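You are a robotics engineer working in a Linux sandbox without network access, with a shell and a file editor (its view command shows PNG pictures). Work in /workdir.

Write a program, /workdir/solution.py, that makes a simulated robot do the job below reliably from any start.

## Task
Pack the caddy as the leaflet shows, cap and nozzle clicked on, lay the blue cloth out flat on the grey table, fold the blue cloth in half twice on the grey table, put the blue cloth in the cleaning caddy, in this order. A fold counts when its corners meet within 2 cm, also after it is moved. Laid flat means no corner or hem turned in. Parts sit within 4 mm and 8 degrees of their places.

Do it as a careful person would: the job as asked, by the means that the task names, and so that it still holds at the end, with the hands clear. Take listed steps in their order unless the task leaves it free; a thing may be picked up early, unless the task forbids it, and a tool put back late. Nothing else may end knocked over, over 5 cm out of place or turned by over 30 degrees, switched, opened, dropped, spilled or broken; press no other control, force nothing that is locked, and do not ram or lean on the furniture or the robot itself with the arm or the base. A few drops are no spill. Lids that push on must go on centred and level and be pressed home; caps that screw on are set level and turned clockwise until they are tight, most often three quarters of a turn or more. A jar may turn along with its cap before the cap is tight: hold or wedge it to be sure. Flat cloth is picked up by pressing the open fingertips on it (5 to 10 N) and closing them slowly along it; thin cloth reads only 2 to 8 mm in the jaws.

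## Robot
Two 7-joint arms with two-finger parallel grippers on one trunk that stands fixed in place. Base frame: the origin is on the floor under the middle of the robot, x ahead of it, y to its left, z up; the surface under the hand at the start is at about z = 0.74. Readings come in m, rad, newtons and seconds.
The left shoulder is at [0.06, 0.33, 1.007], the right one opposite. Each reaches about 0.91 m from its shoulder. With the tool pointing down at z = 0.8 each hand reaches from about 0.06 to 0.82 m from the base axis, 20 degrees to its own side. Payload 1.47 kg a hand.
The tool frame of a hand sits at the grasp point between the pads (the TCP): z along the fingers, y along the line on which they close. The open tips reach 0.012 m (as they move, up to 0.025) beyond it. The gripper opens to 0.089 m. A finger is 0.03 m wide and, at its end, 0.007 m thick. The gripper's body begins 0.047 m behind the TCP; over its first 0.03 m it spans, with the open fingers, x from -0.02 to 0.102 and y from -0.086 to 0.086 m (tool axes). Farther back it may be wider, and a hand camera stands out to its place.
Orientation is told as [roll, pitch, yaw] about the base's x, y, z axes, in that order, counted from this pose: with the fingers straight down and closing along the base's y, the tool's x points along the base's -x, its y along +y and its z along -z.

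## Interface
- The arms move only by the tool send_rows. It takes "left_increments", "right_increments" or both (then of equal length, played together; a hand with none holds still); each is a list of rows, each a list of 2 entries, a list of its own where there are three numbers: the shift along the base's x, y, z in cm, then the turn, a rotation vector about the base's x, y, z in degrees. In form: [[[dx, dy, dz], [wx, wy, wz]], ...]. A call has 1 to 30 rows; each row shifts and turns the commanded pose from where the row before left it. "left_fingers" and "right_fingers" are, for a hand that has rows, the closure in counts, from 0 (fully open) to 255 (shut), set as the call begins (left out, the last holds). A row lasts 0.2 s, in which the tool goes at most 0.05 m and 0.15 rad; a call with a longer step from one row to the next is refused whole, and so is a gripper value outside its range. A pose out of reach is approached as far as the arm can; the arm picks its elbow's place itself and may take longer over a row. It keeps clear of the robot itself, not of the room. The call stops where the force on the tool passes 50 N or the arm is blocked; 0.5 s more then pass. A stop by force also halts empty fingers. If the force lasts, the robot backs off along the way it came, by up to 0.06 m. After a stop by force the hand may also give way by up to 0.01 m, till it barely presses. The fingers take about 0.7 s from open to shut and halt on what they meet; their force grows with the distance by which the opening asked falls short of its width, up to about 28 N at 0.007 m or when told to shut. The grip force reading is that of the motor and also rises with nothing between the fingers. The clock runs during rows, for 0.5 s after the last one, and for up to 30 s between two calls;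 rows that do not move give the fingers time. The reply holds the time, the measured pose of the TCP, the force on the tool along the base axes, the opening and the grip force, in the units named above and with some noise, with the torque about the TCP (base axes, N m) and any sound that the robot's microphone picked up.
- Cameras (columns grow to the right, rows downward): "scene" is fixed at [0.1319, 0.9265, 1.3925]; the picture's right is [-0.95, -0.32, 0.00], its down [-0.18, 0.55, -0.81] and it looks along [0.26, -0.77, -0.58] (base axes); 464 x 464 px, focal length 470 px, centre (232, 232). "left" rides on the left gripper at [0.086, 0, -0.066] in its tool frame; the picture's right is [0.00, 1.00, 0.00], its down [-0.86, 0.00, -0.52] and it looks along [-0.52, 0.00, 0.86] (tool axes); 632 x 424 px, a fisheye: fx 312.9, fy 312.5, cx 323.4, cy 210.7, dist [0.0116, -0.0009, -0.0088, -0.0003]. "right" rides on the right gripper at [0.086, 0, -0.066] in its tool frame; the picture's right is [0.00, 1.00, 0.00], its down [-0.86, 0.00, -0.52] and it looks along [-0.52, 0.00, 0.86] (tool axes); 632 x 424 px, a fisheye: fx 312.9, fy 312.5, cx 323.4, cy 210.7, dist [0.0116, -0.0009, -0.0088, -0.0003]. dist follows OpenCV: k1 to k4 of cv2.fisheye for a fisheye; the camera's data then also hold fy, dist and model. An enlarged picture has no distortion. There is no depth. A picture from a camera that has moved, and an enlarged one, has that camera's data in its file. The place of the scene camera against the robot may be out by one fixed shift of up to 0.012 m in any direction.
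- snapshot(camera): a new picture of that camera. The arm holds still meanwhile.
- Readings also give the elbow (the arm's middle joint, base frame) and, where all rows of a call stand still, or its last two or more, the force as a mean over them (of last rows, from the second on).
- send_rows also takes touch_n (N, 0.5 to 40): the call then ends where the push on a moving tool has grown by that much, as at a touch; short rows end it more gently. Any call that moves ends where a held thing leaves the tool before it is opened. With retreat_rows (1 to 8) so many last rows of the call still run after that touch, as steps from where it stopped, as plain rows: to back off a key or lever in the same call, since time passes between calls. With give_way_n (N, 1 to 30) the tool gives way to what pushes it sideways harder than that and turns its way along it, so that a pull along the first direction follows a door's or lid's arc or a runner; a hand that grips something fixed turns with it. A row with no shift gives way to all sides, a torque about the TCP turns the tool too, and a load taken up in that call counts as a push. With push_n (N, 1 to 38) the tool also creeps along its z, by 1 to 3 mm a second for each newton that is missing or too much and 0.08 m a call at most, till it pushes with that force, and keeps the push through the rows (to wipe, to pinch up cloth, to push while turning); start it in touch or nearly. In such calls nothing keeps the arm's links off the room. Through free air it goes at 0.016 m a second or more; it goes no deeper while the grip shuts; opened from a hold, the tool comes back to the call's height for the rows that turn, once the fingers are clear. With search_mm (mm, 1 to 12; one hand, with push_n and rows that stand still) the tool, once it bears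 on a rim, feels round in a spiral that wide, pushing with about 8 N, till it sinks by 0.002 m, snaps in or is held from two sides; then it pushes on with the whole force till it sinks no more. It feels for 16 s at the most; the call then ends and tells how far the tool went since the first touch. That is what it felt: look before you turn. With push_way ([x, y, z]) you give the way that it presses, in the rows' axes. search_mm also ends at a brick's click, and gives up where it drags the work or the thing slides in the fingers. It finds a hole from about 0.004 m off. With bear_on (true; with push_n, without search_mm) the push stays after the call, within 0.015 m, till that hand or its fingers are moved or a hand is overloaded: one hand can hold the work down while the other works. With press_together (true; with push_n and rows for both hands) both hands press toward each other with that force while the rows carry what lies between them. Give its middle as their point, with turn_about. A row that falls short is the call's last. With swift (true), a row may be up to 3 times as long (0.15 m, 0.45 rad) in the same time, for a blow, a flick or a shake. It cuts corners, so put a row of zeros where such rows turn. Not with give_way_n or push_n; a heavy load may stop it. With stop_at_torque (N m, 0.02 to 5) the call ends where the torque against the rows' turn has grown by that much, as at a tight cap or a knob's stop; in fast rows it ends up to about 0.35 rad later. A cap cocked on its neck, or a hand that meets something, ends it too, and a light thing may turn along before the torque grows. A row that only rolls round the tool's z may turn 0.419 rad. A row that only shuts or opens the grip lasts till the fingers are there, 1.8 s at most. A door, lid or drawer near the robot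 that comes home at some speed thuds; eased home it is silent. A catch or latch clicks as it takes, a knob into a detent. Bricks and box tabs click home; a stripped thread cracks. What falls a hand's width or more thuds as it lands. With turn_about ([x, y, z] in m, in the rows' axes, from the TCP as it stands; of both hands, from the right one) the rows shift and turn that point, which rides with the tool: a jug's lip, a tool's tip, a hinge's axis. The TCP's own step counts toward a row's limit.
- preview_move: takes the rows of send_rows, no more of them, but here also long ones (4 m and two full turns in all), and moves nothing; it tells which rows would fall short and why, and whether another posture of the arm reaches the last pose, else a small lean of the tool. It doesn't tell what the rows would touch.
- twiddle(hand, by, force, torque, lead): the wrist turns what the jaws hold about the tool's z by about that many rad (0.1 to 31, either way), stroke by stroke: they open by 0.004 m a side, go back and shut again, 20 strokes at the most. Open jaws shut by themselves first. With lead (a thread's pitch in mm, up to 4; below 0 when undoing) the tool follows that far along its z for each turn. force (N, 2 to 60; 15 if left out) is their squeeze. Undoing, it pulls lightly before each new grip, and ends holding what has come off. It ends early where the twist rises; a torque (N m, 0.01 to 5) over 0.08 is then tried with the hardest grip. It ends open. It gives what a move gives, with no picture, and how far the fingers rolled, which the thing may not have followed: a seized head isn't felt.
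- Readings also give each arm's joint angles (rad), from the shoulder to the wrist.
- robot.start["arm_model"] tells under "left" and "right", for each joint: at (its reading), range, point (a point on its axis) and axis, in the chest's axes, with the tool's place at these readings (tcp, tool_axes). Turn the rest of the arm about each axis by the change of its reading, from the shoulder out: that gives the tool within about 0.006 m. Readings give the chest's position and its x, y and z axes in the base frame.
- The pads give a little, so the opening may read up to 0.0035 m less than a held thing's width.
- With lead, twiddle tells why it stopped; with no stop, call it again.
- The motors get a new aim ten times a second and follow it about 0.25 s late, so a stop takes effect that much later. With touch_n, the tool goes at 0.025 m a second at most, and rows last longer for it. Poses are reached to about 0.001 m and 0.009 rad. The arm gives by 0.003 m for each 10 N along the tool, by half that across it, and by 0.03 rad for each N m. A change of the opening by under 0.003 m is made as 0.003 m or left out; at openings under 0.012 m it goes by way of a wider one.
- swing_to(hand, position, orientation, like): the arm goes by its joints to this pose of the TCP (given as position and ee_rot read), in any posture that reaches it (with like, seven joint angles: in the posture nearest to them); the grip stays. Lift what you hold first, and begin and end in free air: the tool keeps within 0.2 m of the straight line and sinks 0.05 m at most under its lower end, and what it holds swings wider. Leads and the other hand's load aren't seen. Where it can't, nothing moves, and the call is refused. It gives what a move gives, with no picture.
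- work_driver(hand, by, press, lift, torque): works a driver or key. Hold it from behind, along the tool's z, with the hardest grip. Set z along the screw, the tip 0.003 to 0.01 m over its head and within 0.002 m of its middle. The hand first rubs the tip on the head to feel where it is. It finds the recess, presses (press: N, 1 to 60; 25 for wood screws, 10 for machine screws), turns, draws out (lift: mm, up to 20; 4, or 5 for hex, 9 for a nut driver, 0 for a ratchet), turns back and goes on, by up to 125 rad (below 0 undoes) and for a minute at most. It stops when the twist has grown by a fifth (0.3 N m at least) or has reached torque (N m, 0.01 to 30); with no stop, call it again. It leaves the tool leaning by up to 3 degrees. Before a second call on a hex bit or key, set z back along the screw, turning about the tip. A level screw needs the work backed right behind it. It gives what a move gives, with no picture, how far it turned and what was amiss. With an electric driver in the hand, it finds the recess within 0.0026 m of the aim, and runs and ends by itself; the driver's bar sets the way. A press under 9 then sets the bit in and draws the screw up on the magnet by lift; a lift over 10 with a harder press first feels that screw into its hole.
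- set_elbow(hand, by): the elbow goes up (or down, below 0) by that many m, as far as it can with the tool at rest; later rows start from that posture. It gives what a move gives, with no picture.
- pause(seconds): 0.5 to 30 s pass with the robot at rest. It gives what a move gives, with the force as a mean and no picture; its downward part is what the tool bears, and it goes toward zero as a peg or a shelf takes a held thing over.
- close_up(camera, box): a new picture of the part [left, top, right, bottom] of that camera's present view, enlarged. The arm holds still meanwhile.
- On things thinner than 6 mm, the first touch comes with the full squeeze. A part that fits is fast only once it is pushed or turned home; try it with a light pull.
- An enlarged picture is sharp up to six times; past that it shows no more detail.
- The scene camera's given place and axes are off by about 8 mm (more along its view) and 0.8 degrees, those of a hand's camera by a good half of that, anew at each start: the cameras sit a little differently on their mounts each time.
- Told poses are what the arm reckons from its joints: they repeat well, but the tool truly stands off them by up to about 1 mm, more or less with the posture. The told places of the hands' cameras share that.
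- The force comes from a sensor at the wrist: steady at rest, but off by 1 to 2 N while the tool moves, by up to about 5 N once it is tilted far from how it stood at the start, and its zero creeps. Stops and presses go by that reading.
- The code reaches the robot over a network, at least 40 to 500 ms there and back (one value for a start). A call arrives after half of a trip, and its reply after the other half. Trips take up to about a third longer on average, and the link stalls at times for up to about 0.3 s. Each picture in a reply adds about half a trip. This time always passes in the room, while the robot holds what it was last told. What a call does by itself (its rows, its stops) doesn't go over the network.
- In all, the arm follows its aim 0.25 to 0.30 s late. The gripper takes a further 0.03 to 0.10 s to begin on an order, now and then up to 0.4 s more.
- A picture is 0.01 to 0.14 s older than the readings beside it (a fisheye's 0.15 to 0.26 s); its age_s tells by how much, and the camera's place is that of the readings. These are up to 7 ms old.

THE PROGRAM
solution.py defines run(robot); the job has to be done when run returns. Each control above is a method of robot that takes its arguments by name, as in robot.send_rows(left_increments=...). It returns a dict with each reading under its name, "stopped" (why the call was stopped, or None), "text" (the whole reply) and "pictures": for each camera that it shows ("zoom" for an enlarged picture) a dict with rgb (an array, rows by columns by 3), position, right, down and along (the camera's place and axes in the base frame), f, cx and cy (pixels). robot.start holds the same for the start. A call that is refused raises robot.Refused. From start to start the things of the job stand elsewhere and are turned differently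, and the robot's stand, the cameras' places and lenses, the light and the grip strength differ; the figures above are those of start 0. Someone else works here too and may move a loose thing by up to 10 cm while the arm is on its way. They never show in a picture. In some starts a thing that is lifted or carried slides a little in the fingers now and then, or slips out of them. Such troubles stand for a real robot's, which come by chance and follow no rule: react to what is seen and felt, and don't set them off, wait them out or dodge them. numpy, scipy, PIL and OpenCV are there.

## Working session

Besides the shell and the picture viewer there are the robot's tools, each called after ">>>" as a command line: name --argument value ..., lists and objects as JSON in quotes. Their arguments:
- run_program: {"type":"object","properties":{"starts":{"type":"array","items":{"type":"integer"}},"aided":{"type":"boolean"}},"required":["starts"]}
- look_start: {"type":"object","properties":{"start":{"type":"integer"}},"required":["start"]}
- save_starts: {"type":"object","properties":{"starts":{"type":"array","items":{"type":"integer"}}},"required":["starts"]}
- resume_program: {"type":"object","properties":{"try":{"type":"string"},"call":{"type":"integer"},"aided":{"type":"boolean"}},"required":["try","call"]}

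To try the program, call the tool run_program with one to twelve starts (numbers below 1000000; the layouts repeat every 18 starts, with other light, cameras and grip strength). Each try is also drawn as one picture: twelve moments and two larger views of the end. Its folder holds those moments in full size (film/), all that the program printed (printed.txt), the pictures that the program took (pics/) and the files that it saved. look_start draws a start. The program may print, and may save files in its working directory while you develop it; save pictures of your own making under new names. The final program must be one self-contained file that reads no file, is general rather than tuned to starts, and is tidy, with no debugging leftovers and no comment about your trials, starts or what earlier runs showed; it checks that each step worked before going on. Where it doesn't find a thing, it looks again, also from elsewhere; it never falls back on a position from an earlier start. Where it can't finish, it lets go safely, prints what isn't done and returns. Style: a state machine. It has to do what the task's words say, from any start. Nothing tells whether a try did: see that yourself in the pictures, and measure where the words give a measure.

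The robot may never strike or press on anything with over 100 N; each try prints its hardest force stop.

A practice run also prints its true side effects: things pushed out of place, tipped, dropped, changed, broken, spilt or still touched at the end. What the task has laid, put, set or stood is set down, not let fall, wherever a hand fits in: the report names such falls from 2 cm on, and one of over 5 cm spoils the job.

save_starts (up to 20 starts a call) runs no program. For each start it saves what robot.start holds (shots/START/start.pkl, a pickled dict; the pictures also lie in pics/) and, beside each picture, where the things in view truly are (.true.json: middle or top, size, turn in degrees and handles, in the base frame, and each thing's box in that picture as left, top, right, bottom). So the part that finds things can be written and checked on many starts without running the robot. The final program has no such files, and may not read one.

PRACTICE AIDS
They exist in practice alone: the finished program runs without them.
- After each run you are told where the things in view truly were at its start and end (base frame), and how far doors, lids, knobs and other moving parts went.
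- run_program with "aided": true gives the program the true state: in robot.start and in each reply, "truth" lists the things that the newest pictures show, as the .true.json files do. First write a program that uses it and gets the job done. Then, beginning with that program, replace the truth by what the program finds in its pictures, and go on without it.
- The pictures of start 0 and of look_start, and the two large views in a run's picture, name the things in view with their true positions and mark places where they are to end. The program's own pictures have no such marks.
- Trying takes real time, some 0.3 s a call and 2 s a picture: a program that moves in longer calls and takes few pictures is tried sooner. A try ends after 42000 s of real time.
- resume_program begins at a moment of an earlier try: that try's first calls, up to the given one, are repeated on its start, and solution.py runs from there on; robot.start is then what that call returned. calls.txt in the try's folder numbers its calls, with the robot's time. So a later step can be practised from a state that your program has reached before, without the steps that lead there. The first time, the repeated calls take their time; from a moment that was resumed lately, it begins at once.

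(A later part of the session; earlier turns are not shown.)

>>> run_program --starts '[18,19,20,21,22,23,24,28,29,31,32,34]' --aided true

```text
start 18: the program ran to its end; ended at 241 s after 111 calls; force stops 0; side effects: none; picture: runs/025_start18/film.png
truly, at the start (base frame, m): cleaning caddy middle [0.472, -0.429, 0.755], turned 90.0 degrees; screen spray middle [0.522, 0.172, 0.758], turned -156.0 degrees; keyboard brush middle [0.402, 0.252, 0.802], turned -66.0 degrees; air blower middle [0.544, 0.315, 0.805], turned 124.0 degrees; spray cap middle [0.347, 0.208, 0.773], turned 173.0 degrees; blower nozzle middle [0.436, 0.308, 0.764], turned -93.0 degrees; blue cloth middle [0.446, -0.007, 0.761], its own corners [[0.474, 0.104, 0.741], [0.386, -0.002, 0.741], [0.39, -0.12, 0.741], [0.54, 0.032, 0.744]], 24% lying open; grey table top [0.595, -0.085, 0.74], turned 90.0 degrees; cleaning caddy top [0.508, -0.429, 0.745], turned 90.0 degrees; parts board middle [0.402, 0.252, 0.753], turned -66.0 degrees; caddy leaflet middle [0.837, -0.078, 0.873], turned -96.0 degrees
truly, at the end (base frame, m): cleaning caddy middle [0.472, -0.429, 0.755], turned 90.0 degrees; screen spray middle [0.521, 0.172, 0.759], turned -156.0 degrees; keyboard brush middle [0.402, 0.252, 0.802], turned -66.0 degrees; air blower middle [0.544, 0.315, 0.805], turned 124.0 degrees; spray cap middle [0.347, 0.208, 0.773], turned 173.0 degrees; blower nozzle middle [0.436, 0.308, 0.764], turned -93.0 degrees; blue cloth middle [0.5, -0.419, 0.761], its own corners [[0.426, -0.341, 0.749], [0.423, -0.339, 0.747], [0.411, -0.343, 0.746], [0.434, -0.34, 0.746]], 22% lying open; grey table top [0.595, -0.085, 0.74], turned 90.0 degrees; cleaning caddy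 top [0.508, -0.429, 0.745], turned 90.0 degrees; parts board middle [0.402, 0.252, 0.753], turned -66.0 degrees; teal t-shirt middle [0.813, -0.485, 0.776], its own corners (two of the hem, then the upper outer ends) [[0.734, -0.49, 0.745], [0.806, -0.482, 0.745], [0.863, -0.584, 0.745], [0.758, -0.409, 0.745]], the middle of its top edge [0.897, -0.508, 0.749], 20% lying open; returns basket middle [0.81, -0.495, 0.76], turned -90.0 degrees
truly, parts that move: cardboard file low inner wall turns from 90 (shut) to 0 (open) degrees: -0 at the start, -0 to -0 on the way, -0 at the end
0 packed 4 done t=240 open 0.22 top 45 SPREAD xy 23 3d 23 [[3, 0, 3], [-1, 2, 1],

start 19: the program ran to its end; ended at 167 s after 84 calls; force stops 0; side effects: none; picture: runs/025_start19/film.png
truly, at the start (base frame, m): cleaning caddy middle [0.453, -0.323, 0.755], turned -135.0 degrees; screen spray middle [0.612, 0.462, 0.759], turned 4.0 degrees; keyboard brush middle [0.486, 0.341, 0.802], turned -87.0 degrees; air blower middle [0.639, 0.314, 0.805], turned 128.0 degrees; spray cap middle [0.362, 0.298, 0.773], turned -163.0 degrees; blower nozzle middle [0.346, 0.393, 0.746], turned 98.0 degrees; blue cloth middle [0.441, 0.025, 0.761], its own corners [[0.445, 0.136, 0.741], [0.406, 0.023, 0.741], [0.403, -0.119, 0.741], [0.537, 0.071, 0.742]], 24% lying open; grey table top [0.595, 0.015, 0.74], turned 90.0 degrees; cleaning caddy top [0.427, -0.297, 0.745], turned -135.0 degrees; parts board middle [0.486, 0.341, 0.753], turned -87.0 degrees
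truly, at the end (base frame, m): cleaning caddy middle [0.453, -0.323, 0.755], turned -135.0 degrees; screen spray middle [0.612, 0.462, 0.759], turned 4.0 degrees; keyboard brush middle [0.486, 0.341, 0.802], turned -87.0 degrees; air blower middle [0.639, 0.314, 0.805], turned 128.0 degrees; spray cap middle [0.362, 0.298, 0.773], turned -163.0 degrees; blower nozzle middle [0.346, 0.393, 0.746], turned 98.0 degrees; blue cloth middle [0.456, 0.075, 0.741], its own corners [[0.28, 0.255, 0.741], [0.632, 0.243, 0.741], [0.629, -0.098, 0.741], [0.3, -0.082, 0.741]], 98% lying open; grey table top [0.595, 0.015, 0.74], turned 90.0 degrees; cleaning caddy top [0.427, -0.297, 0.745], turned -135.0 degrees; parts board middle [0.486, 0.341, 0.753], turned -87.0 degrees
truly, parts that move: cardboard file first side turns from 90 (shut) to 0 (open) degrees: -0 at the start, -0 to -0 on the way, -0 at the end; cardboard file second side low ear turns from 90 (shut) to 0 (open) degrees: 0 at the start, 0 to 0 on the way, 0 at the end
GIVEUP dev limit
0 packed 1 done t=160 open 0.98 top 12 C [[280, 255, 1], [632, 243, 1], [629, -98,

start 20: the program ran to its end; ended at 264 s after 139 calls; force stops 1, the hardest at 70 N; side effects: none; picture: runs/025_start20/film.png
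truly, at the start (base frame, m): cleaning caddy middle [0.472, -0.366, 0.755], turned 159.0 degrees; screen spray middle [0.449, 0.275, 0.811], turned -51.0 degrees; keyboard brush middle [0.394, 0.294, 0.802], turned -82.0 degrees; air blower middle [0.515, 0.429, 0.766], turned -172.0 degrees; spray cap middle [0.215, 0.195, 0.755], turned 109.0 degrees; blower nozzle middle [0.335, 0.322, 0.764], turned 75.0 degrees; blue cloth middle [0.444, -0.023, 0.762], its own corners [[0.472, 0.076, 0.741], [0.383, -0.019, 0.741], [0.402, -0.145, 0.741], [0.524, 0.034, 0.741]], 24% lying open; grey table top [0.595, -0.085, 0.74], turned 90.0 degrees; cleaning caddy top [0.485, -0.333, 0.745], turned 159.0 degrees; parts board middle [0.394, 0.294, 0.753], turned -82.0 degrees
truly, at the end (base frame, m): cleaning caddy middle [0.472, -0.366, 0.755], turned 159.0 degrees; screen spray middle [0.449, 0.275, 0.811], turned -51.0 degrees; keyboard brush middle [0.394, 0.294, 0.802], turned -82.0 degrees; air blower middle [0.515, 0.429, 0.766], turned -172.0 degrees; spray cap middle [0.215, 0.195, 0.755], turned 109.0 degrees; blower nozzle middle [0.335, 0.322, 0.764], turned 75.0 degrees; blue cloth middle [0.39, 0.097, 0.751], its own corners [[0.542, 0.077, 0.749], [0.377, 0.002, 0.752], [0.293, -0.018, 0.741], [0.522, 0.074, 0.762]], 31% lying open; grey table top [0.595, -0.085, 0.74], turned 90.0 degrees; cleaning caddy top [0.485, -0.333, 0.745], turned 159.0 degrees; parts board middle [0.394, 0.294, 0.753], turned -82.0 degrees
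GIVEUP dev limit
0 packed 3 done t=258 open 0.31 top 56 MISS 24 87 [-20  -3  13] [-84 -20 -11]

start 21: the program ran to its end; ended at 182 s after 87 calls; force stops 0; side effects: none; picture: runs/025_start21/film.png
truly, at the start (base frame, m): cleaning caddy middle [0.467, -0.447, 0.755], turned 127.0 degrees; screen spray middle [0.473, 0.212, 0.811], turned 85.0 degrees; keyboard brush middle [0.42, 0.249, 0.802], turned -102.0 degrees; air blower middle [0.56, 0.236, 0.805], turned -67.0 degrees; spray cap middle [0.302, 0.248, 0.773], turned 34.0 degrees; blower nozzle middle [0.343, 0.19, 0.746], turned -178.0 degrees; blue cloth middle [0.359, -0.024, 0.76], its own corners [[0.404, 0.068, 0.741], [0.307, 0.009, 0.741], [0.276, -0.135, 0.741], [0.471, -0.032, 0.741]], 25% lying open; grey table top [0.595, -0.085, 0.74], turned 90.0 degrees; cleaning caddy top [0.496, -0.425, 0.745], turned 127.0 degrees; parts board middle [0.42, 0.249, 0.753], turned -102.0 degrees
truly, at the end (base frame, m): cleaning caddy middle [0.467, -0.447, 0.755], turned 127.0 degrees; screen spray middle [0.473, 0.212, 0.811], turned 85.0 degrees; keyboard brush middle [0.42, 0.249, 0.802], turned -102.0 degrees; air blower middle [0.56, 0.236, 0.805], turned -67.0 degrees; spray cap middle [0.302, 0.248, 0.773], turned 34.0 degrees; blower nozzle middle [0.343, 0.19, 0.746], turned -178.0 degrees; blue cloth middle [0.461, -0.043, 0.741], its own corners [[0.283, 0.136, 0.741], [0.284, -0.218, 0.741], [0.609, -0.218, 0.741], [0.631, 0.117, 0.741]], 100% lying open; grey table top [0.595, -0.085, 0.74], turned 90.0 degrees; cleaning caddy top [0.496, -0.425, 0.745], turned 127.0 degrees; parts board middle [0.42, 0.249, 0.753], turned -102.0 degrees
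GIVEUP dev limit
0 packed 1 done t=176 open 1.00 top 18 C [[283, 136, 1], [284, -218, 1], [609, -21

start 22: the program ran to its end; ended at 237 s after 111 calls; force stops 0; side effects: none; picture: runs/025_start22/film.png
truly, at the start (base frame, m): cleaning caddy middle [0.435, -0.289, 0.755], turned 151.0 degrees; screen spray middle [0.458, 0.396, 0.811], turned -94.0 degrees; keyboard brush middle [0.396, 0.401, 0.802], turned -94.0 degrees; air blower middle [0.52, 0.287, 0.766], turned 3.0 degrees; spray cap middle [0.224, 0.464, 0.754], turned -156.0 degrees; blower nozzle middle [0.409, 0.352, 0.746], turned -78.0 degrees; blue cloth middle [0.41, 0.029, 0.763], its own corners [[0.447, 0.132, 0.741], [0.374, 0.061, 0.741], [0.345, -0.113, 0.741], [0.52, 0.069, 0.742]], 26% lying open; grey table top [0.595, 0.015, 0.74], turned 90.0 degrees; cleaning caddy top [0.452, -0.257, 0.745], turned 151.0 degrees; parts board middle [0.396, 0.401, 0.753], turned -94.0 degrees; caddy leaflet middle [0.852, 0.034, 0.873], turned -94.0 degrees
truly, at the end (base frame, m): cleaning caddy middle [0.435, -0.289, 0.755], turned 151.0 degrees; screen spray middle [0.458, 0.396, 0.811], turned -94.0 degrees; keyboard brush middle [0.396, 0.401, 0.802], turned -94.0 degrees; air blower middle [0.551, 0.282, 0.765], turned 10.0 degrees; spray cap middle [0.224, 0.464, 0.754], turned -156.0 degrees; blower nozzle middle [0.409, 0.352, 0.746], turned -78.0 degrees; blue cloth middle [0.43, -0.258, 0.751], its own corners [[0.549, -0.266, 0.746], [0.546, -0.248, 0.761], [0.537, -0.238, 0.757], [0.55, -0.227, 0.752]], 27% lying open; grey table top [0.595, 0.015, 0.74], turned 90.0 degrees; cleaning caddy top [0.452, -0.257, 0.745], turned 151.0 degrees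; parts board middle [0.396, 0.401, 0.753], turned -94.0 degrees
0 packed 4 done t=236 open 0.27 top 31 SPREAD xy 39 3d 39 [[3, -21, 0], [0, -3, 15

start 23: the program ran to its end; ended at 163 s after 80 calls; force stops 0; side effects: none; picture: runs/025_start23/film.png
truly, at the start (base frame, m): cleaning caddy middle [0.417, -0.348, 0.755], turned 25.0 degrees; screen spray middle [0.561, 0.254, 0.758], turned -175.0 degrees; keyboard brush middle [0.393, 0.349, 0.802], turned -86.0 degrees; air blower middle [0.533, 0.464, 0.766], turned -2.0 degrees; spray cap middle [0.336, 0.379, 0.773], turned 66.0 degrees; blower nozzle middle [0.205, 0.307, 0.746], turned -29.0 degrees; blue cloth middle [0.45, 0.09, 0.759], its own corners [[0.491, 0.197, 0.741], [0.421, 0.1, 0.741], [0.368, -0.042, 0.741], [0.555, 0.11, 0.742]], 26% lying open; grey table top [0.595, 0.015, 0.74], turned 90.0 degrees; cleaning caddy top [0.432, -0.381, 0.745], turned 25.0 degrees; parts board middle [0.393, 0.349, 0.753], turned -86.0 degrees
truly, at the end (base frame, m): cleaning caddy middle [0.417, -0.348, 0.755], turned 25.0 degrees; screen spray middle [0.561, 0.254, 0.758], turned -175.0 degrees; keyboard brush middle [0.393, 0.349, 0.802], turned -86.0 degrees; air blower middle [0.533, 0.464, 0.766], turned -2.0 degrees; spray cap middle [0.336, 0.379, 0.773], turned 66.0 degrees; blower nozzle middle [0.205, 0.307, 0.746], turned -29.0 degrees; blue cloth middle [0.456, -0.362, 0.755], its own corners [[0.499, -0.256, 0.746], [0.494, -0.254, 0.754], [0.485, -0.256, 0.752], [0.491, -0.257, 0.746]], 23% lying open; grey table top [0.595, 0.015, 0.74], turned 90.0 degrees; cleaning caddy top [0.432, -0.381, 0.745], turned 25.0 degrees; parts board middle [0.393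, 0.349, 0.753], turned -86.0 degrees
  var = nanvar(a, axis=axis, dtype=dtype, out=out, ddof=ddof,
solution.py:1303: RuntimeWarning: Mean of empty slice
  self.debug = (np.degrees(angle(*edges)), 1000 * blunt, np.nanstd(shade) / np.nanmean(shade), np.nanmean(shade))
solution.py:1304: RuntimeWarning: Mean of empty slice
  score = (1 - abs(angle(*edges) - np.pi / 2) / 0.6 - max(blunt, 0) / 0.004 - 4 * np.nanstd(shade) / np.nanmean(shade)
0 packed 4 done t=163 open 0.23 top 46 SPREAD xy 14 3d 15 [[7, 0, 0], [2, 2, 8], [

start 24: the program ran to its end; ended at 180 s after 93 calls; force stops 0; side effects: none; picture: runs/025_start24/film.png
truly, at the start (base frame, m): cleaning caddy middle [0.459, -0.435, 0.755], turned -161.0 degrees; screen spray middle [0.577, 0.344, 0.811], turned 51.0 degrees; keyboard brush middle [0.483, 0.288, 0.802], turned -76.0 degrees; air blower middle [0.633, 0.223, 0.766], turned -168.0 degrees; spray cap middle [0.352, 0.328, 0.754], turned -169.0 degrees; blower nozzle middle [0.532, 0.311, 0.764], turned 124.0 degrees; blue cloth middle [0.413, -0.066, 0.761], its own corners [[0.434, 0.034, 0.741], [0.351, -0.059, 0.741], [0.374, -0.185, 0.741], [0.496, -0.016, 0.741]], 25% lying open; grey table top [0.595, -0.085, 0.74], turned 90.0 degrees; cleaning caddy top [0.447, -0.401, 0.745], turned -161.0 degrees; parts board middle [0.483, 0.288, 0.753], turned -76.0 degrees
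truly, at the end (base frame, m): cleaning caddy middle [0.459, -0.435, 0.755], turned -161.0 degrees; screen spray middle [0.577, 0.344, 0.811], turned 51.0 degrees; keyboard brush middle [0.483, 0.288, 0.802], turned -76.0 degrees; air blower middle [0.633, 0.223, 0.766], turned -168.0 degrees; spray cap middle [0.352, 0.328, 0.754], turned -169.0 degrees; blower nozzle middle [0.532, 0.311, 0.764], turned 124.0 degrees; blue cloth middle [0.438, -0.421, 0.756], its own corners [[0.389, -0.513, 0.748], [0.357, -0.498, 0.746], [0.369, -0.513, 0.751], [0.399, -0.521, 0.752]], 23% lying open; grey table top [0.595, -0.085, 0.74], turned 90.0 degrees; cleaning caddy top [0.447, -0.401, 0.745], turned -161.0 degrees; parts board middle [0.483, 0.288, 0.753], turned -76.0 degrees
truly, parts that move: cardboard file low wall top turns from 90 (shut) to 0 (open) degrees: -0 at the start, -0 to -0 on the way, -0 at the end; cardboard file low inner wall turns from 90 (shut) to 0 (open) degrees: -0 at the start, -0 to -0 on the way, -0 at the end
0 packed 4 done t=180 open 0.23 top 42 SPREAD xy 47 3d 48 [[11, -2, 2], [-22, 13,

start 28: the program ran to its end; ended at 158 s after 76 calls; force stops 0; side effects: none; picture: runs/025_start28/film.png
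truly, at the start (base frame, m): cleaning caddy middle [0.448, -0.497, 0.755], turned 4.0 degrees; screen spray middle [0.3, 0.389, 0.758], turned -108.0 degrees; keyboard brush middle [0.518, 0.302, 0.802], turned -108.0 degrees; air blower middle [0.626, 0.145, 0.766], turned 155.0 degrees; spray cap middle [0.469, 0.416, 0.755], turned 111.0 degrees; blower nozzle middle [0.536, 0.235, 0.746], turned 39.0 degrees; blue cloth middle [0.441, 0.042, 0.761], its own corners [[0.474, 0.15, 0.741], [0.4, 0.071, 0.741], [0.377, -0.086, 0.741], [0.559, 0.046, 0.745]], 24% lying open; grey table top [0.595, -0.085, 0.74], turned 90.0 degrees; cleaning caddy top [0.45, -0.533, 0.745], turned 4.0 degrees; parts board middle [0.518, 0.302, 0.753], turned -108.0 degrees; teal t-shirt middle [0.813, -0.485, 0.776], its own corners (two of the hem, then the upper outer ends) [[0.734, -0.49, 0.745], [0.806, -0.482, 0.745], [0.863, -0.584, 0.745], [0.758, -0.409, 0.745]], the middle of its top edge [0.897, -0.508, 0.749], 20% lying open
truly, at the end (base frame, m): cleaning caddy middle [0.448, -0.497, 0.755], turned 4.0 degrees; screen spray middle [0.3, 0.389, 0.758], turned -108.0 degrees; keyboard brush middle [0.518, 0.302, 0.802], turned -108.0 degrees; air blower middle [0.626, 0.145, 0.766], turned 155.0 degrees; spray cap middle [0.469, 0.416, 0.755], turned 111.0 degrees; blower nozzle middle [0.536, 0.235, 0.746], turned 39.0 degrees; blue cloth middle [0.456, -0.537, 0.761], its own corners [[0.54, -0.445, 0.746], [0.553, -0.444, 0.749], [0.542, -0.437, 0.746], [0.454, -0.488, 0.746]], 22% lying open; grey table top [0.595, -0.085, 0.74], turned 90.0 degrees; cleaning caddy top [0.45, -0.533, 0.745], turned 4.0 degrees; parts board middle [0.518, 0.302, 0.753], turned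 -108.0 degrees; blue plug middle [0.482, -0.879, 0.746], turned 0.0 degrees
0 packed 4 done t=158 open 0.22 top 53 MISS 96 13 [-86 -43   0] [-11   7  -3]

start 29: the program ran to its end; ended at 214 s after 114 calls; force stops 1, the hardest at 57 N; side effects: none; picture: runs/025_start29/film.png
truly, at the start (base frame, m): cleaning caddy middle [0.45, -0.466, 0.755], turned -26.0 degrees; screen spray middle [0.576, 0.209, 0.758], turned 9.0 degrees; keyboard brush middle [0.425, 0.297, 0.802], turned -81.0 degrees; air blower middle [0.523, 0.431, 0.766], turned 2.0 degrees; spray cap middle [0.256, 0.221, 0.754], turned -57.0 degrees; blower nozzle middle [0.334, 0.277, 0.764], turned 93.0 degrees; blue cloth middle [0.369, -0.01, 0.761], its own corners [[0.395, 0.085, 0.741], [0.307, 0.003, 0.741], [0.332, -0.136, 0.741], [0.456, 0.043, 0.741]], 25% lying open; grey table top [0.595, -0.085, 0.74], turned 90.0 degrees; cleaning caddy top [0.434, -0.498, 0.745], turned -26.0 degrees; parts board middle [0.425, 0.297, 0.753], turned -81.0 degrees; caddy leaflet middle [0.858, -0.063, 0.873], turned -94.0 degrees
truly, at the end (base frame, m): cleaning caddy middle [0.45, -0.466, 0.755], turned -26.0 degrees; screen spray middle [0.576, 0.209, 0.758], turned 9.0 degrees; keyboard brush middle [0.425, 0.297, 0.802], turned -81.0 degrees; air blower middle [0.523, 0.431, 0.766], turned 2.0 degrees; spray cap middle [0.256, 0.221, 0.754], turned -57.0 degrees; blower nozzle middle [0.334, 0.277, 0.764], turned 93.0 degrees; blue cloth middle [0.55, -0.066, 0.748], its own corners [[0.423, 0.042, 0.741], [0.535, -0.245, 0.741], [0.431, -0.128, 0.756], [0.615, 0.147, 0.749]], 47% lying open; grey table top [0.595, -0.085, 0.74], turned 90.0 degrees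; cleaning caddy top [0.434, -0.498, 0.745], turned -26.0 degrees; parts board middle [0.425, 0.297, 0.753], turned -81.0 degrees; caddy leaflet middle [0.858, -0.063, 0.873], turned -94.0 degrees
truly, parts that move: cardboard file first side turns from 90 (shut) to 0 (open) degrees: -0 at the start, -0 to -0 on the way, -0 at the end; cardboard file second side turns from 90 (shut) to 0 (open) degrees: -0 at the start, -0 to -0 on the way, -0 at the end
GIVEUP dev limit
0 packed 1 done t=208 open 0.47 top 36 C [[423, 42, 1], [535, -245, 1], [431, -128

start 31: the program ran to its end; ended at 195 s after 95 calls; force stops 0; side effects: none; picture: runs/025_start31/film.png
truly, at the start (base frame, m): cleaning caddy middle [0.453, -0.346, 0.755], turned 119.0 degrees; screen spray middle [0.36, 0.147, 0.759], turned 4.0 degrees; keyboard brush middle [0.382, 0.275, 0.802], turned -84.0 degrees; air blower middle [0.533, 0.298, 0.805], turned -96.0 degrees; spray cap middle [0.454, 0.306, 0.773], turned -95.0 degrees; blower nozzle middle [0.348, 0.271, 0.764], turned 99.0 degrees; blue cloth middle [0.392, -0.056, 0.763], its own corners [[0.403, 0.055, 0.741], [0.338, -0.037, 0.741], [0.352, -0.171, 0.741], [0.481, 0.006, 0.741]], 23% lying open; grey table top [0.595, -0.085, 0.74], turned 90.0 degrees; cleaning caddy top [0.484, -0.329, 0.745], turned 119.0 degrees; parts board middle [0.382, 0.275, 0.753], turned -84.0 degrees
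truly, at the end (base frame, m): cleaning caddy middle [0.453, -0.346, 0.755], turned 119.0 degrees; screen spray middle [0.405, 0.15, 0.759], turned -176.0 degrees; keyboard brush middle [0.382, 0.275, 0.802], turned -84.0 degrees; air blower middle [0.533, 0.298, 0.805], turned -96.0 degrees; spray cap middle [0.454, 0.306, 0.773], turned -95.0 degrees; blower nozzle middle [0.348, 0.271, 0.764], turned 99.0 degrees; blue cloth middle [0.479, -0.335, 0.757], its own corners [[0.353, -0.301, 0.746], [0.352, -0.305, 0.747], [0.352, -0.309, 0.747], [0.425, -0.403, 0.746]], 29% lying open; grey table top [0.595, -0.085, 0.74], turned 90.0 degrees; cleaning caddy top [0.484, -0.329, 0.745], turned 119.0 degrees; parts board middle [0.382, 0.275, 0.753], turned -84.0 degrees
0 packed 4 done t=194 open 0.29 top 47 MISS 124 4 [  72 -102    0] [ 0 -4  0]

start 32: the program ran to its end; ended at 247 s after 113 calls; force stops 0; side effects: none; picture: runs/025_start32/film.png
truly, at the start (base frame, m): cleaning caddy middle [0.457, -0.304, 0.755], turned 121.0 degrees; screen spray middle [0.438, 0.257, 0.758], turned 174.0 degrees; keyboard brush middle [0.421, 0.372, 0.802], turned -98.0 degrees; air blower middle [0.562, 0.317, 0.805], turned -147.0 degrees; spray cap middle [0.478, 0.438, 0.754], turned 126.0 degrees; blower nozzle middle [0.553, 0.422, 0.746], turned 152.0 degrees; blue cloth middle [0.391, 0.142, 0.757], its own corners [[0.431, 0.231, 0.741], [0.338, 0.173, 0.741], [0.301, 0.052, 0.741], [0.519, 0.174, 0.744]], 29% lying open; grey table top [0.595, 0.015, 0.74], turned 90.0 degrees; cleaning caddy top [0.488, -0.285, 0.745], turned 121.0 degrees; parts board middle [0.421, 0.372, 0.753], turned -98.0 degrees
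truly, at the end (base frame, m): cleaning caddy middle [0.457, -0.304, 0.755], turned 121.0 degrees; screen spray middle [0.438, 0.257, 0.759], turned 174.0 degrees; keyboard brush middle [0.421, 0.372, 0.802], turned -98.0 degrees; air blower middle [0.562, 0.317, 0.805], turned -147.0 degrees; spray cap middle [0.478, 0.438, 0.754], turned 126.0 degrees; blower nozzle middle [0.553, 0.422, 0.746], turned 152.0 degrees; blue cloth middle [0.394, 0.114, 0.752], its own corners [[0.55, 0.13, 0.748], [0.519, 0.156, 0.76], [0.52, 0.179, 0.758], [0.285, -0.032, 0.744]], 27% lying open; grey table top [0.595, 0.015, 0.74], turned 90.0 degrees; cleaning caddy top [0.488, -0.285, 0.745], turned 121.0 degrees; parts board middle [0.421, 0.372, 0.753], turned -98.0 degrees
GIVEUP dev limit
0 packed 3 done t=241 open 0.27 top 49 C [[550, 130, 8], [519, 156, 20], [520, 179

start 34: the program ran to its end; ended at 182 s after 80 calls; force stops 0; side effects: none; picture: runs/025_start34/film.png
truly, at the start (base frame, m): cleaning caddy middle [0.447, -0.447, 0.755], turned 39.0 degrees; screen spray middle [0.449, 0.298, 0.811], turned -95.0 degrees; keyboard brush middle [0.387, 0.304, 0.802], turned -95.0 degrees; air blower middle [0.243, 0.428, 0.766], turned -8.0 degrees; spray cap middle [0.255, 0.278, 0.773], turned 152.0 degrees; blower nozzle middle [0.344, 0.345, 0.764], turned 89.0 degrees; blue cloth middle [0.454, -0.088, 0.761], its own corners [[0.472, 0.016, 0.741], [0.422, -0.083, 0.741], [0.406, -0.22, 0.741], [0.557, -0.029, 0.742]], 27% lying open; grey table top [0.595, -0.085, 0.74], turned 90.0 degrees; cleaning caddy top [0.469, -0.475, 0.745], turned 39.0 degrees; parts board middle [0.387, 0.304, 0.753], turned -95.0 degrees
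truly, at the end (base frame, m): cleaning caddy middle [0.447, -0.447, 0.755], turned 39.0 degrees; screen spray middle [0.449, 0.298, 0.811], turned -95.0 degrees; keyboard brush middle [0.387, 0.304, 0.802], turned -95.0 degrees; air blower middle [0.243, 0.428, 0.766], turned -8.0 degrees; spray cap middle [0.255, 0.278, 0.773], turned 152.0 degrees; blower nozzle middle [0.344, 0.345, 0.764], turned 89.0 degrees; blue cloth middle [0.482, -0.454, 0.758], its own corners [[0.476, -0.344, 0.746], [0.493, -0.335, 0.749], [0.478, -0.337, 0.748], [0.454, -0.377, 0.746]], 23% lying open; grey table top [0.595, -0.085, 0.74], turned 90.0 degrees; cleaning caddy top [0.469, -0.475, 0.745], turned 39.0 degrees; parts board middle [0.387, 0.304, 0.753], turned -95.0 degrees
0 packed 4 done t=182 open 0.23 top 42 SPREAD xy 57 3d 57 [[1, 4, 0], [18, 13, 3],
```

```bash
cd /workdir
for s in 18 19 20 21 22 23 24 28 29 31 32 34; do echo "== $s"; grep -E "FIND_CORNERS|DRAW_OUT|quad|CHECK_F|CHECK_S|STOP|TEXT|DRAG|None|NOT ARR|change_p" runs/025_start$s/log.txt | grep -v "force on the tool changed" | sed -E "s/ real=[0-9]+//; s/, /,/g; s/ +/ /g; s/gaps [0-9.]+ [0-9.]+ //; s/ C \[\[.*//; s/ \['.*//; s/(FIND_CORNERS).*/\1/; s/CHECK_//; s/ \[\[.*//; s/t=[0-9]+ //; s/(DRAW_OUT apart [0-9]+).*/\1/; s/(FOLD|FLAT) apart [0-9]+/\1/" | cut -c1-100 | tr '\n' ';' | cut -c1-1000; echo; done
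```

```text
== 18
#10 FIND_CORNERS;#23 DRAW_OUT apart 349;#25 FLAT open 0.63 top 48; quad len [418 350 30 498] dents [11 16 6 28] tips [59 15 18 74];#30 FIND_CORNERS;#35 DRAG_CLOTH apart 299 open 0.63 top 48;#43 FIND_CORNERS;#46 FIND_CORNERS;#59 DRAW_OUT apart 312;#61 FLAT open 0.99 top 6; quad len [352 352 353 352] dents [2 2 4 4] tips [3 4 6 5];#77 FIRST_FOLD open 0.52 top 21 MISS 15 10 [15 -4 2] [ 9 -5 0]; quad len [176 362 176 357] dents [1 3 1 1] tips [2 3 4 2];#92 SECOND_FOLD open 0.27 top 17 SPREAD xy 19 3d 19; quad len [178 184 182 186] dents [1 3 1 6] tips [7 4 4 2];

== 19
#10 FIND_CORNERS; corner left None #17;#19 FIND_CORNERS;#38 DRAW_OUT apart 349;#40 FLAT open 0.62 top 30; quad len [157 346 288 367] dents [ 1 4 10 9] tips [ 6 20 30 16];#43 FIND_CORNERS;#56 DRAW_OUT apart 321;#58 FLAT open 0.97 top 24; quad len [361 353 335 348] dents [ 2 18 1 3] tips [ 5 5 20 3];#61 FIND_CORNERS;#74 DRAW_OUT apart 311;#76 FLAT open 0.98 top 12; quad len [355 353 347 345] dents [ 3 4 16 1] tips [ 5 5 18 2];#79 FIND_CORNERS;

== 20
#10 FIND_CORNERS; #28 send_rows STOP stopped in row 4 (left hand): the held thing left the tool; the commanded pose i; #34 send_rows STOP stopped in row 10 (left hand): the held thing left the tool; the commanded pose ;#35 DRAW_OUT apart 350;#37 FLAT open 0.43 top 55; quad None #42;#42 FIND_CORNERS;#55 DRAW_OUT apart 350;#57 FLAT open 0.51 top 35; quad None #62;#62 FIND_CORNERS; #73 send_rows STOP stopped in row 1 (right hand): the force on the tool passed its limit at 70 N (t;#75 DRAW_OUT apart 324;#77 FLAT open 0.97 top 13; quad len [356 357 346 342] dents [9 5 2 3] tips [12 8 4 4];#93 FIRST_FOLD open 0.51 top 17 MISS 15 2 [ 10 1 -12] [2 1 0]; quad len [177 355 174 359] dents [0 3 0 1] tips [3 5 1 2];#108 SECOND_FOLD open 0.34 top 25 MISS 18 2 [-18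 -1 1] [ 2 1 -1]; quad len [181 278 290 152] dents [ 3 1 65 5] tips [ 6 1 93 22];#114 FIND_CORNERS;#127 DRAW_OUT apart 242;#129 FLAT open 0.31 top 56 MISS 24 87 [-20 -3 13] [-84 -20 -11]; quad len [244 131 267 215] dents [40 2 9 1] tips [47

== 21
#10 FIND_CORNERS;#23 DRAW_OUT apart 295;#25 FLAT open 0.98 top 9; quad len [351 346 351 356] dents [ 1 2 5 28] tips [30 3 7 4];#28 FIND_CORNERS;#41 DRAW_OUT apart 320;#43 FLAT open 1.00 top 13; quad len [355 354 352 354] dents [13 1 3 12] tips [19 3 5 1];#46 FIND_CORNERS;#59 DRAW_OUT apart 320;#61 FLAT open 1.00 top 18; quad len [362 355 341 354] dents [13 1 3 18] tips [24 2 4 4];#64 FIND_CORNERS;#77 DRAW_OUT apart 320;#79 FLAT open 1.00 top 18; quad len [364 356 339 354] dents [12 1 2 18] tips [24 1 4 3];#82 FIND_CORNERS;

== 22
#10 FIND_CORNERS;#23 DRAW_OUT apart 309;#25 FLAT open 0.97 top 37; quad len [343 345 351 358] dents [12 5 3 9] tips [14 2 7 5];#28 FIND_CORNERS;#41 DRAW_OUT apart 320;#43 FLAT open 0.98 top 32; quad len [347 344 355 360] dents [ 4 6 2 23] tips [25 3 8 5];#46 FIND_CORNERS;#59 DRAW_OUT apart 320;#61 FLAT open 0.96 top 8; quad len [333 354 335 353] dents [0 1 3 0] tips [2 1 5 1];#77 FIRST_FOLD open 0.52 top 10 MISS 1 3 [ 0 1 -1] [-3 -2 -1]; quad len [178 357 175 357] dents [1 1 2 2] tips [2 3 4 4];#92 SECOND_FOLD open 0.27 top 17 SPREAD xy 11 3d 17; quad len [177 178 177 179] dents [0 2 0 0] tips [2 1 3 2];

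== 23
#10 FIND_CORNERS;#23 DRAW_OUT apart 315;#25 FLAT open 0.98 top 6; quad len [351 344 351 355] dents [5 6 2 1] tips [7 2 8 3];#41 FIRST_FOLD open 0.51 top 8 MISS 6 5 [ 6 0 -1] [ 5 -1 -2]; quad len [178 356 175 357] dents [1 1 2 2] tips [4 1 2 3];#56 SECOND_FOLD open 0.27 top 20 SPREAD xy 9 3d 17; quad len [177 180 180 180] dents [0 3 0 1] tips [2 1 4 2];

== 24
#10 FIND_CORNERS;#23 DRAW_OUT apart 349;#25 FLAT open 0.70 top 26; quad len [204 342 303 359] dents [13 8 10 9] tips [ 7 8 21 16];#28 FIND_CORNERS;#41 DRAW_OUT apart 319;#43 FLAT open 1.00 top 8; quad len [353 352 354 355] dents [5 3 5 1] tips [3 8 4 6];#59 FIRST_FOLD open 0.52 top 13 MISS 14 6 [13 5 2] [ 4 -5 1]; quad len [175 355 179 359] dents [2 1 1 2] tips [3 1 2 3];#74 SECOND_FOLD open 0.27 top 23 SPREAD xy 15 3d 18; quad len [176 178 181 179] dents [1 1 1 3] tips [2 2 1 3];

== 28
#10 FIND_CORNERS;#23 DRAW_OUT apart 314;#25 FLAT open 0.99 top 6; quad len [349 346 351 353] dents [5 3 4 1] tips [7 2 7 2];#41 FIRST_FOLD open 0.52 top 8 MISS 6 5 [ 6 2 -1] [ 4 -3 -2]; quad len [358 178 355 174] dents [2 1 1 2] tips [3 4 1 2];#56 SECOND_FOLD open 0.27 top 24 SPREAD xy 9 3d 14; quad len [181 184 182 179] dents [1 5 1 2] tips [3 7 3 2];

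== 29
#10 FIND_CORNERS; #28 send_rows STOP stopped in row 4 (left hand): the held thing left the tool; the commanded pose i;#35 DRAW_OUT apart 305;#37 FLAT open 0.31 top 51; quad None #42;#42 FIND_CORNERS;#55 DRAW_OUT apart 349;#57 FLAT open 0.45 top 36; quad len [179 237 197 374] dents [ 1 20 4 13] tips [11 31 27 14];#62 FIND_CORNERS; NOT ARRIVED left [-0.6 6.1 -2.9] q [ 1.576 0.291 -0.976 2.166 0.337 0.836 -0.949] want [ 0.6489 0.1; NOT ARRIVED right [ 2.8 -3.1 1.5] q [ 0.175 -0.106 0.293 2.489 0.066 0.747 -0.539] want [ 0.4845 -0; #75 send_rows STOP stopped in row 1 (left hand): the force on the tool passed its limit at 57 N (th;#89 FIND_CORNERS;#102 DRAW_OUT apart 349;#104 FLAT open 0.47 top 36; quad None #109;#109 FIND_CORNERS;

== 31
#10 FIND_CORNERS;#23 DRAW_OUT apart 321;#25 FLAT open 0.96 top 44; quad len [338 342 358 356] dents [ 4 12 3 1] tips [ 1 14 9 3];#28 FIND_CORNERS;#41 DRAW_OUT apart 323;#43 FLAT open 0.96 top 42; quad len [341 343 358 357] dents [ 3 10 2 3] tips [ 3 13 9 3];#59 FIRST_FOLD open 0.52 top 9 MISS 2 6 [ 1 -2 -1] [ 6 -1 -1]; quad len [177 359 176 358] dents [0 1 2 2] tips [4 2 2 2];#74 SECOND_FOLD open 0.26 top 21 SPREAD xy 9 3d 21; quad len [178 177 180 180] dents [0 1 1 1] tips [2 1 1 2];

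== 32
#10 FIND_CORNERS;#23 DRAW_OUT apart 314;#25 FLAT open 0.96 top 18; quad len [348 345 347 345] dents [9 2 6 4] tips [4 6 7 6];#41 FIRST_FOLD open 0.51 top 20 MISS 12 7 [ 5 -5 -10] [ 7 2 -2]; quad len [358 176 351 175] dents [3 1 2 1] tips [3 4 6 2];#56 SECOND_FOLD open 0.28 top 23 SPREAD xy 48 3d 48; quad len [178 214 181 179] dents [ 0 16 1 4] tips [ 2 18 9 7];#59 FIND_CORNERS;#72 DRAW_OUT apart 278;#74 FLAT open 0.25 top 36; quad len [201 114 179 243] dents [ 1 30 14 18] tips [21 32 53 21];#79 FIND_CORNERS;#92 DRAW_OUT apart 253;#94 FLAT open 0.27 top 49; quad None #99;#99 FIND_CORNERS; corner left None #106;#108 FIND_CORNERS;#113 DRAG_CLOTH apart 300 open 0.27 top 49;

== 34
#10 FIND_CORNERS;#23 DRAW_OUT apart 323;#25 FLAT open 0.98 top 5; quad len [352 345 353 356] dents [1 6 2 1] tips [3 2 8 2];#41 FIRST_FOLD open 0.52 top 8 MISS 1 5 [ 0 -1 -1] [ 4 -3 -2]; quad len [178 356 175 358] dents [1 1 1 2] tips [4 3 3 3];#56 SECOND_FOLD open 0.27 top 21 SPREAD xy 9 3d 19; quad len [179 181 181 180] dents [0 2 1 2] tips [3 2 3 1];
```

```bash
cd /workdir; ls; wc -l src/* exp/*
```

```text
__pycache__
exp
lc.sh
lg.sh
mk.sh
mkp.sh
mkx.sh
mont.py
pics
runs
s2.sh
s3.sh
shots
solution.py
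src
start0
summ.sh
t
tab.py
v
   262 src/a_base.py
   247 src/a_old.py
   225 src/b_sight.py
   417 src/c_parts.py
    14 src/camx.py
   141 src/d_room.py
    40 src/dev.py
    51 src/dev2.py
   183 src/e_plan.py
   269 src/f_cloth.py
   485 src/g_pack.py
   374 src/h_fold.py
    57 src/xlib.py
    47 exp/c1.py
    41 exp/c2.py
    30 exp/d1.py
    25 exp/e1.py
    10 exp/e10.py
    10 exp/e11.py
    33 exp/e2.py
    71 exp/e3.py
    81 exp/e4.py
    18 exp/e5.py
   104 exp/e6.py
   113 exp/e7.py
    54 exp/e8.py
    54 exp/e9.py
    73 exp/lib10.py
    95 exp/lib11.py
   100 exp/lib8.py
     5 exp/p1.py
    12 exp/r1.py
    11 exp/r2.py
    10 exp/r3.py
    18 exp/r4.py
    28 exp/rlib.py
  3808 total
```

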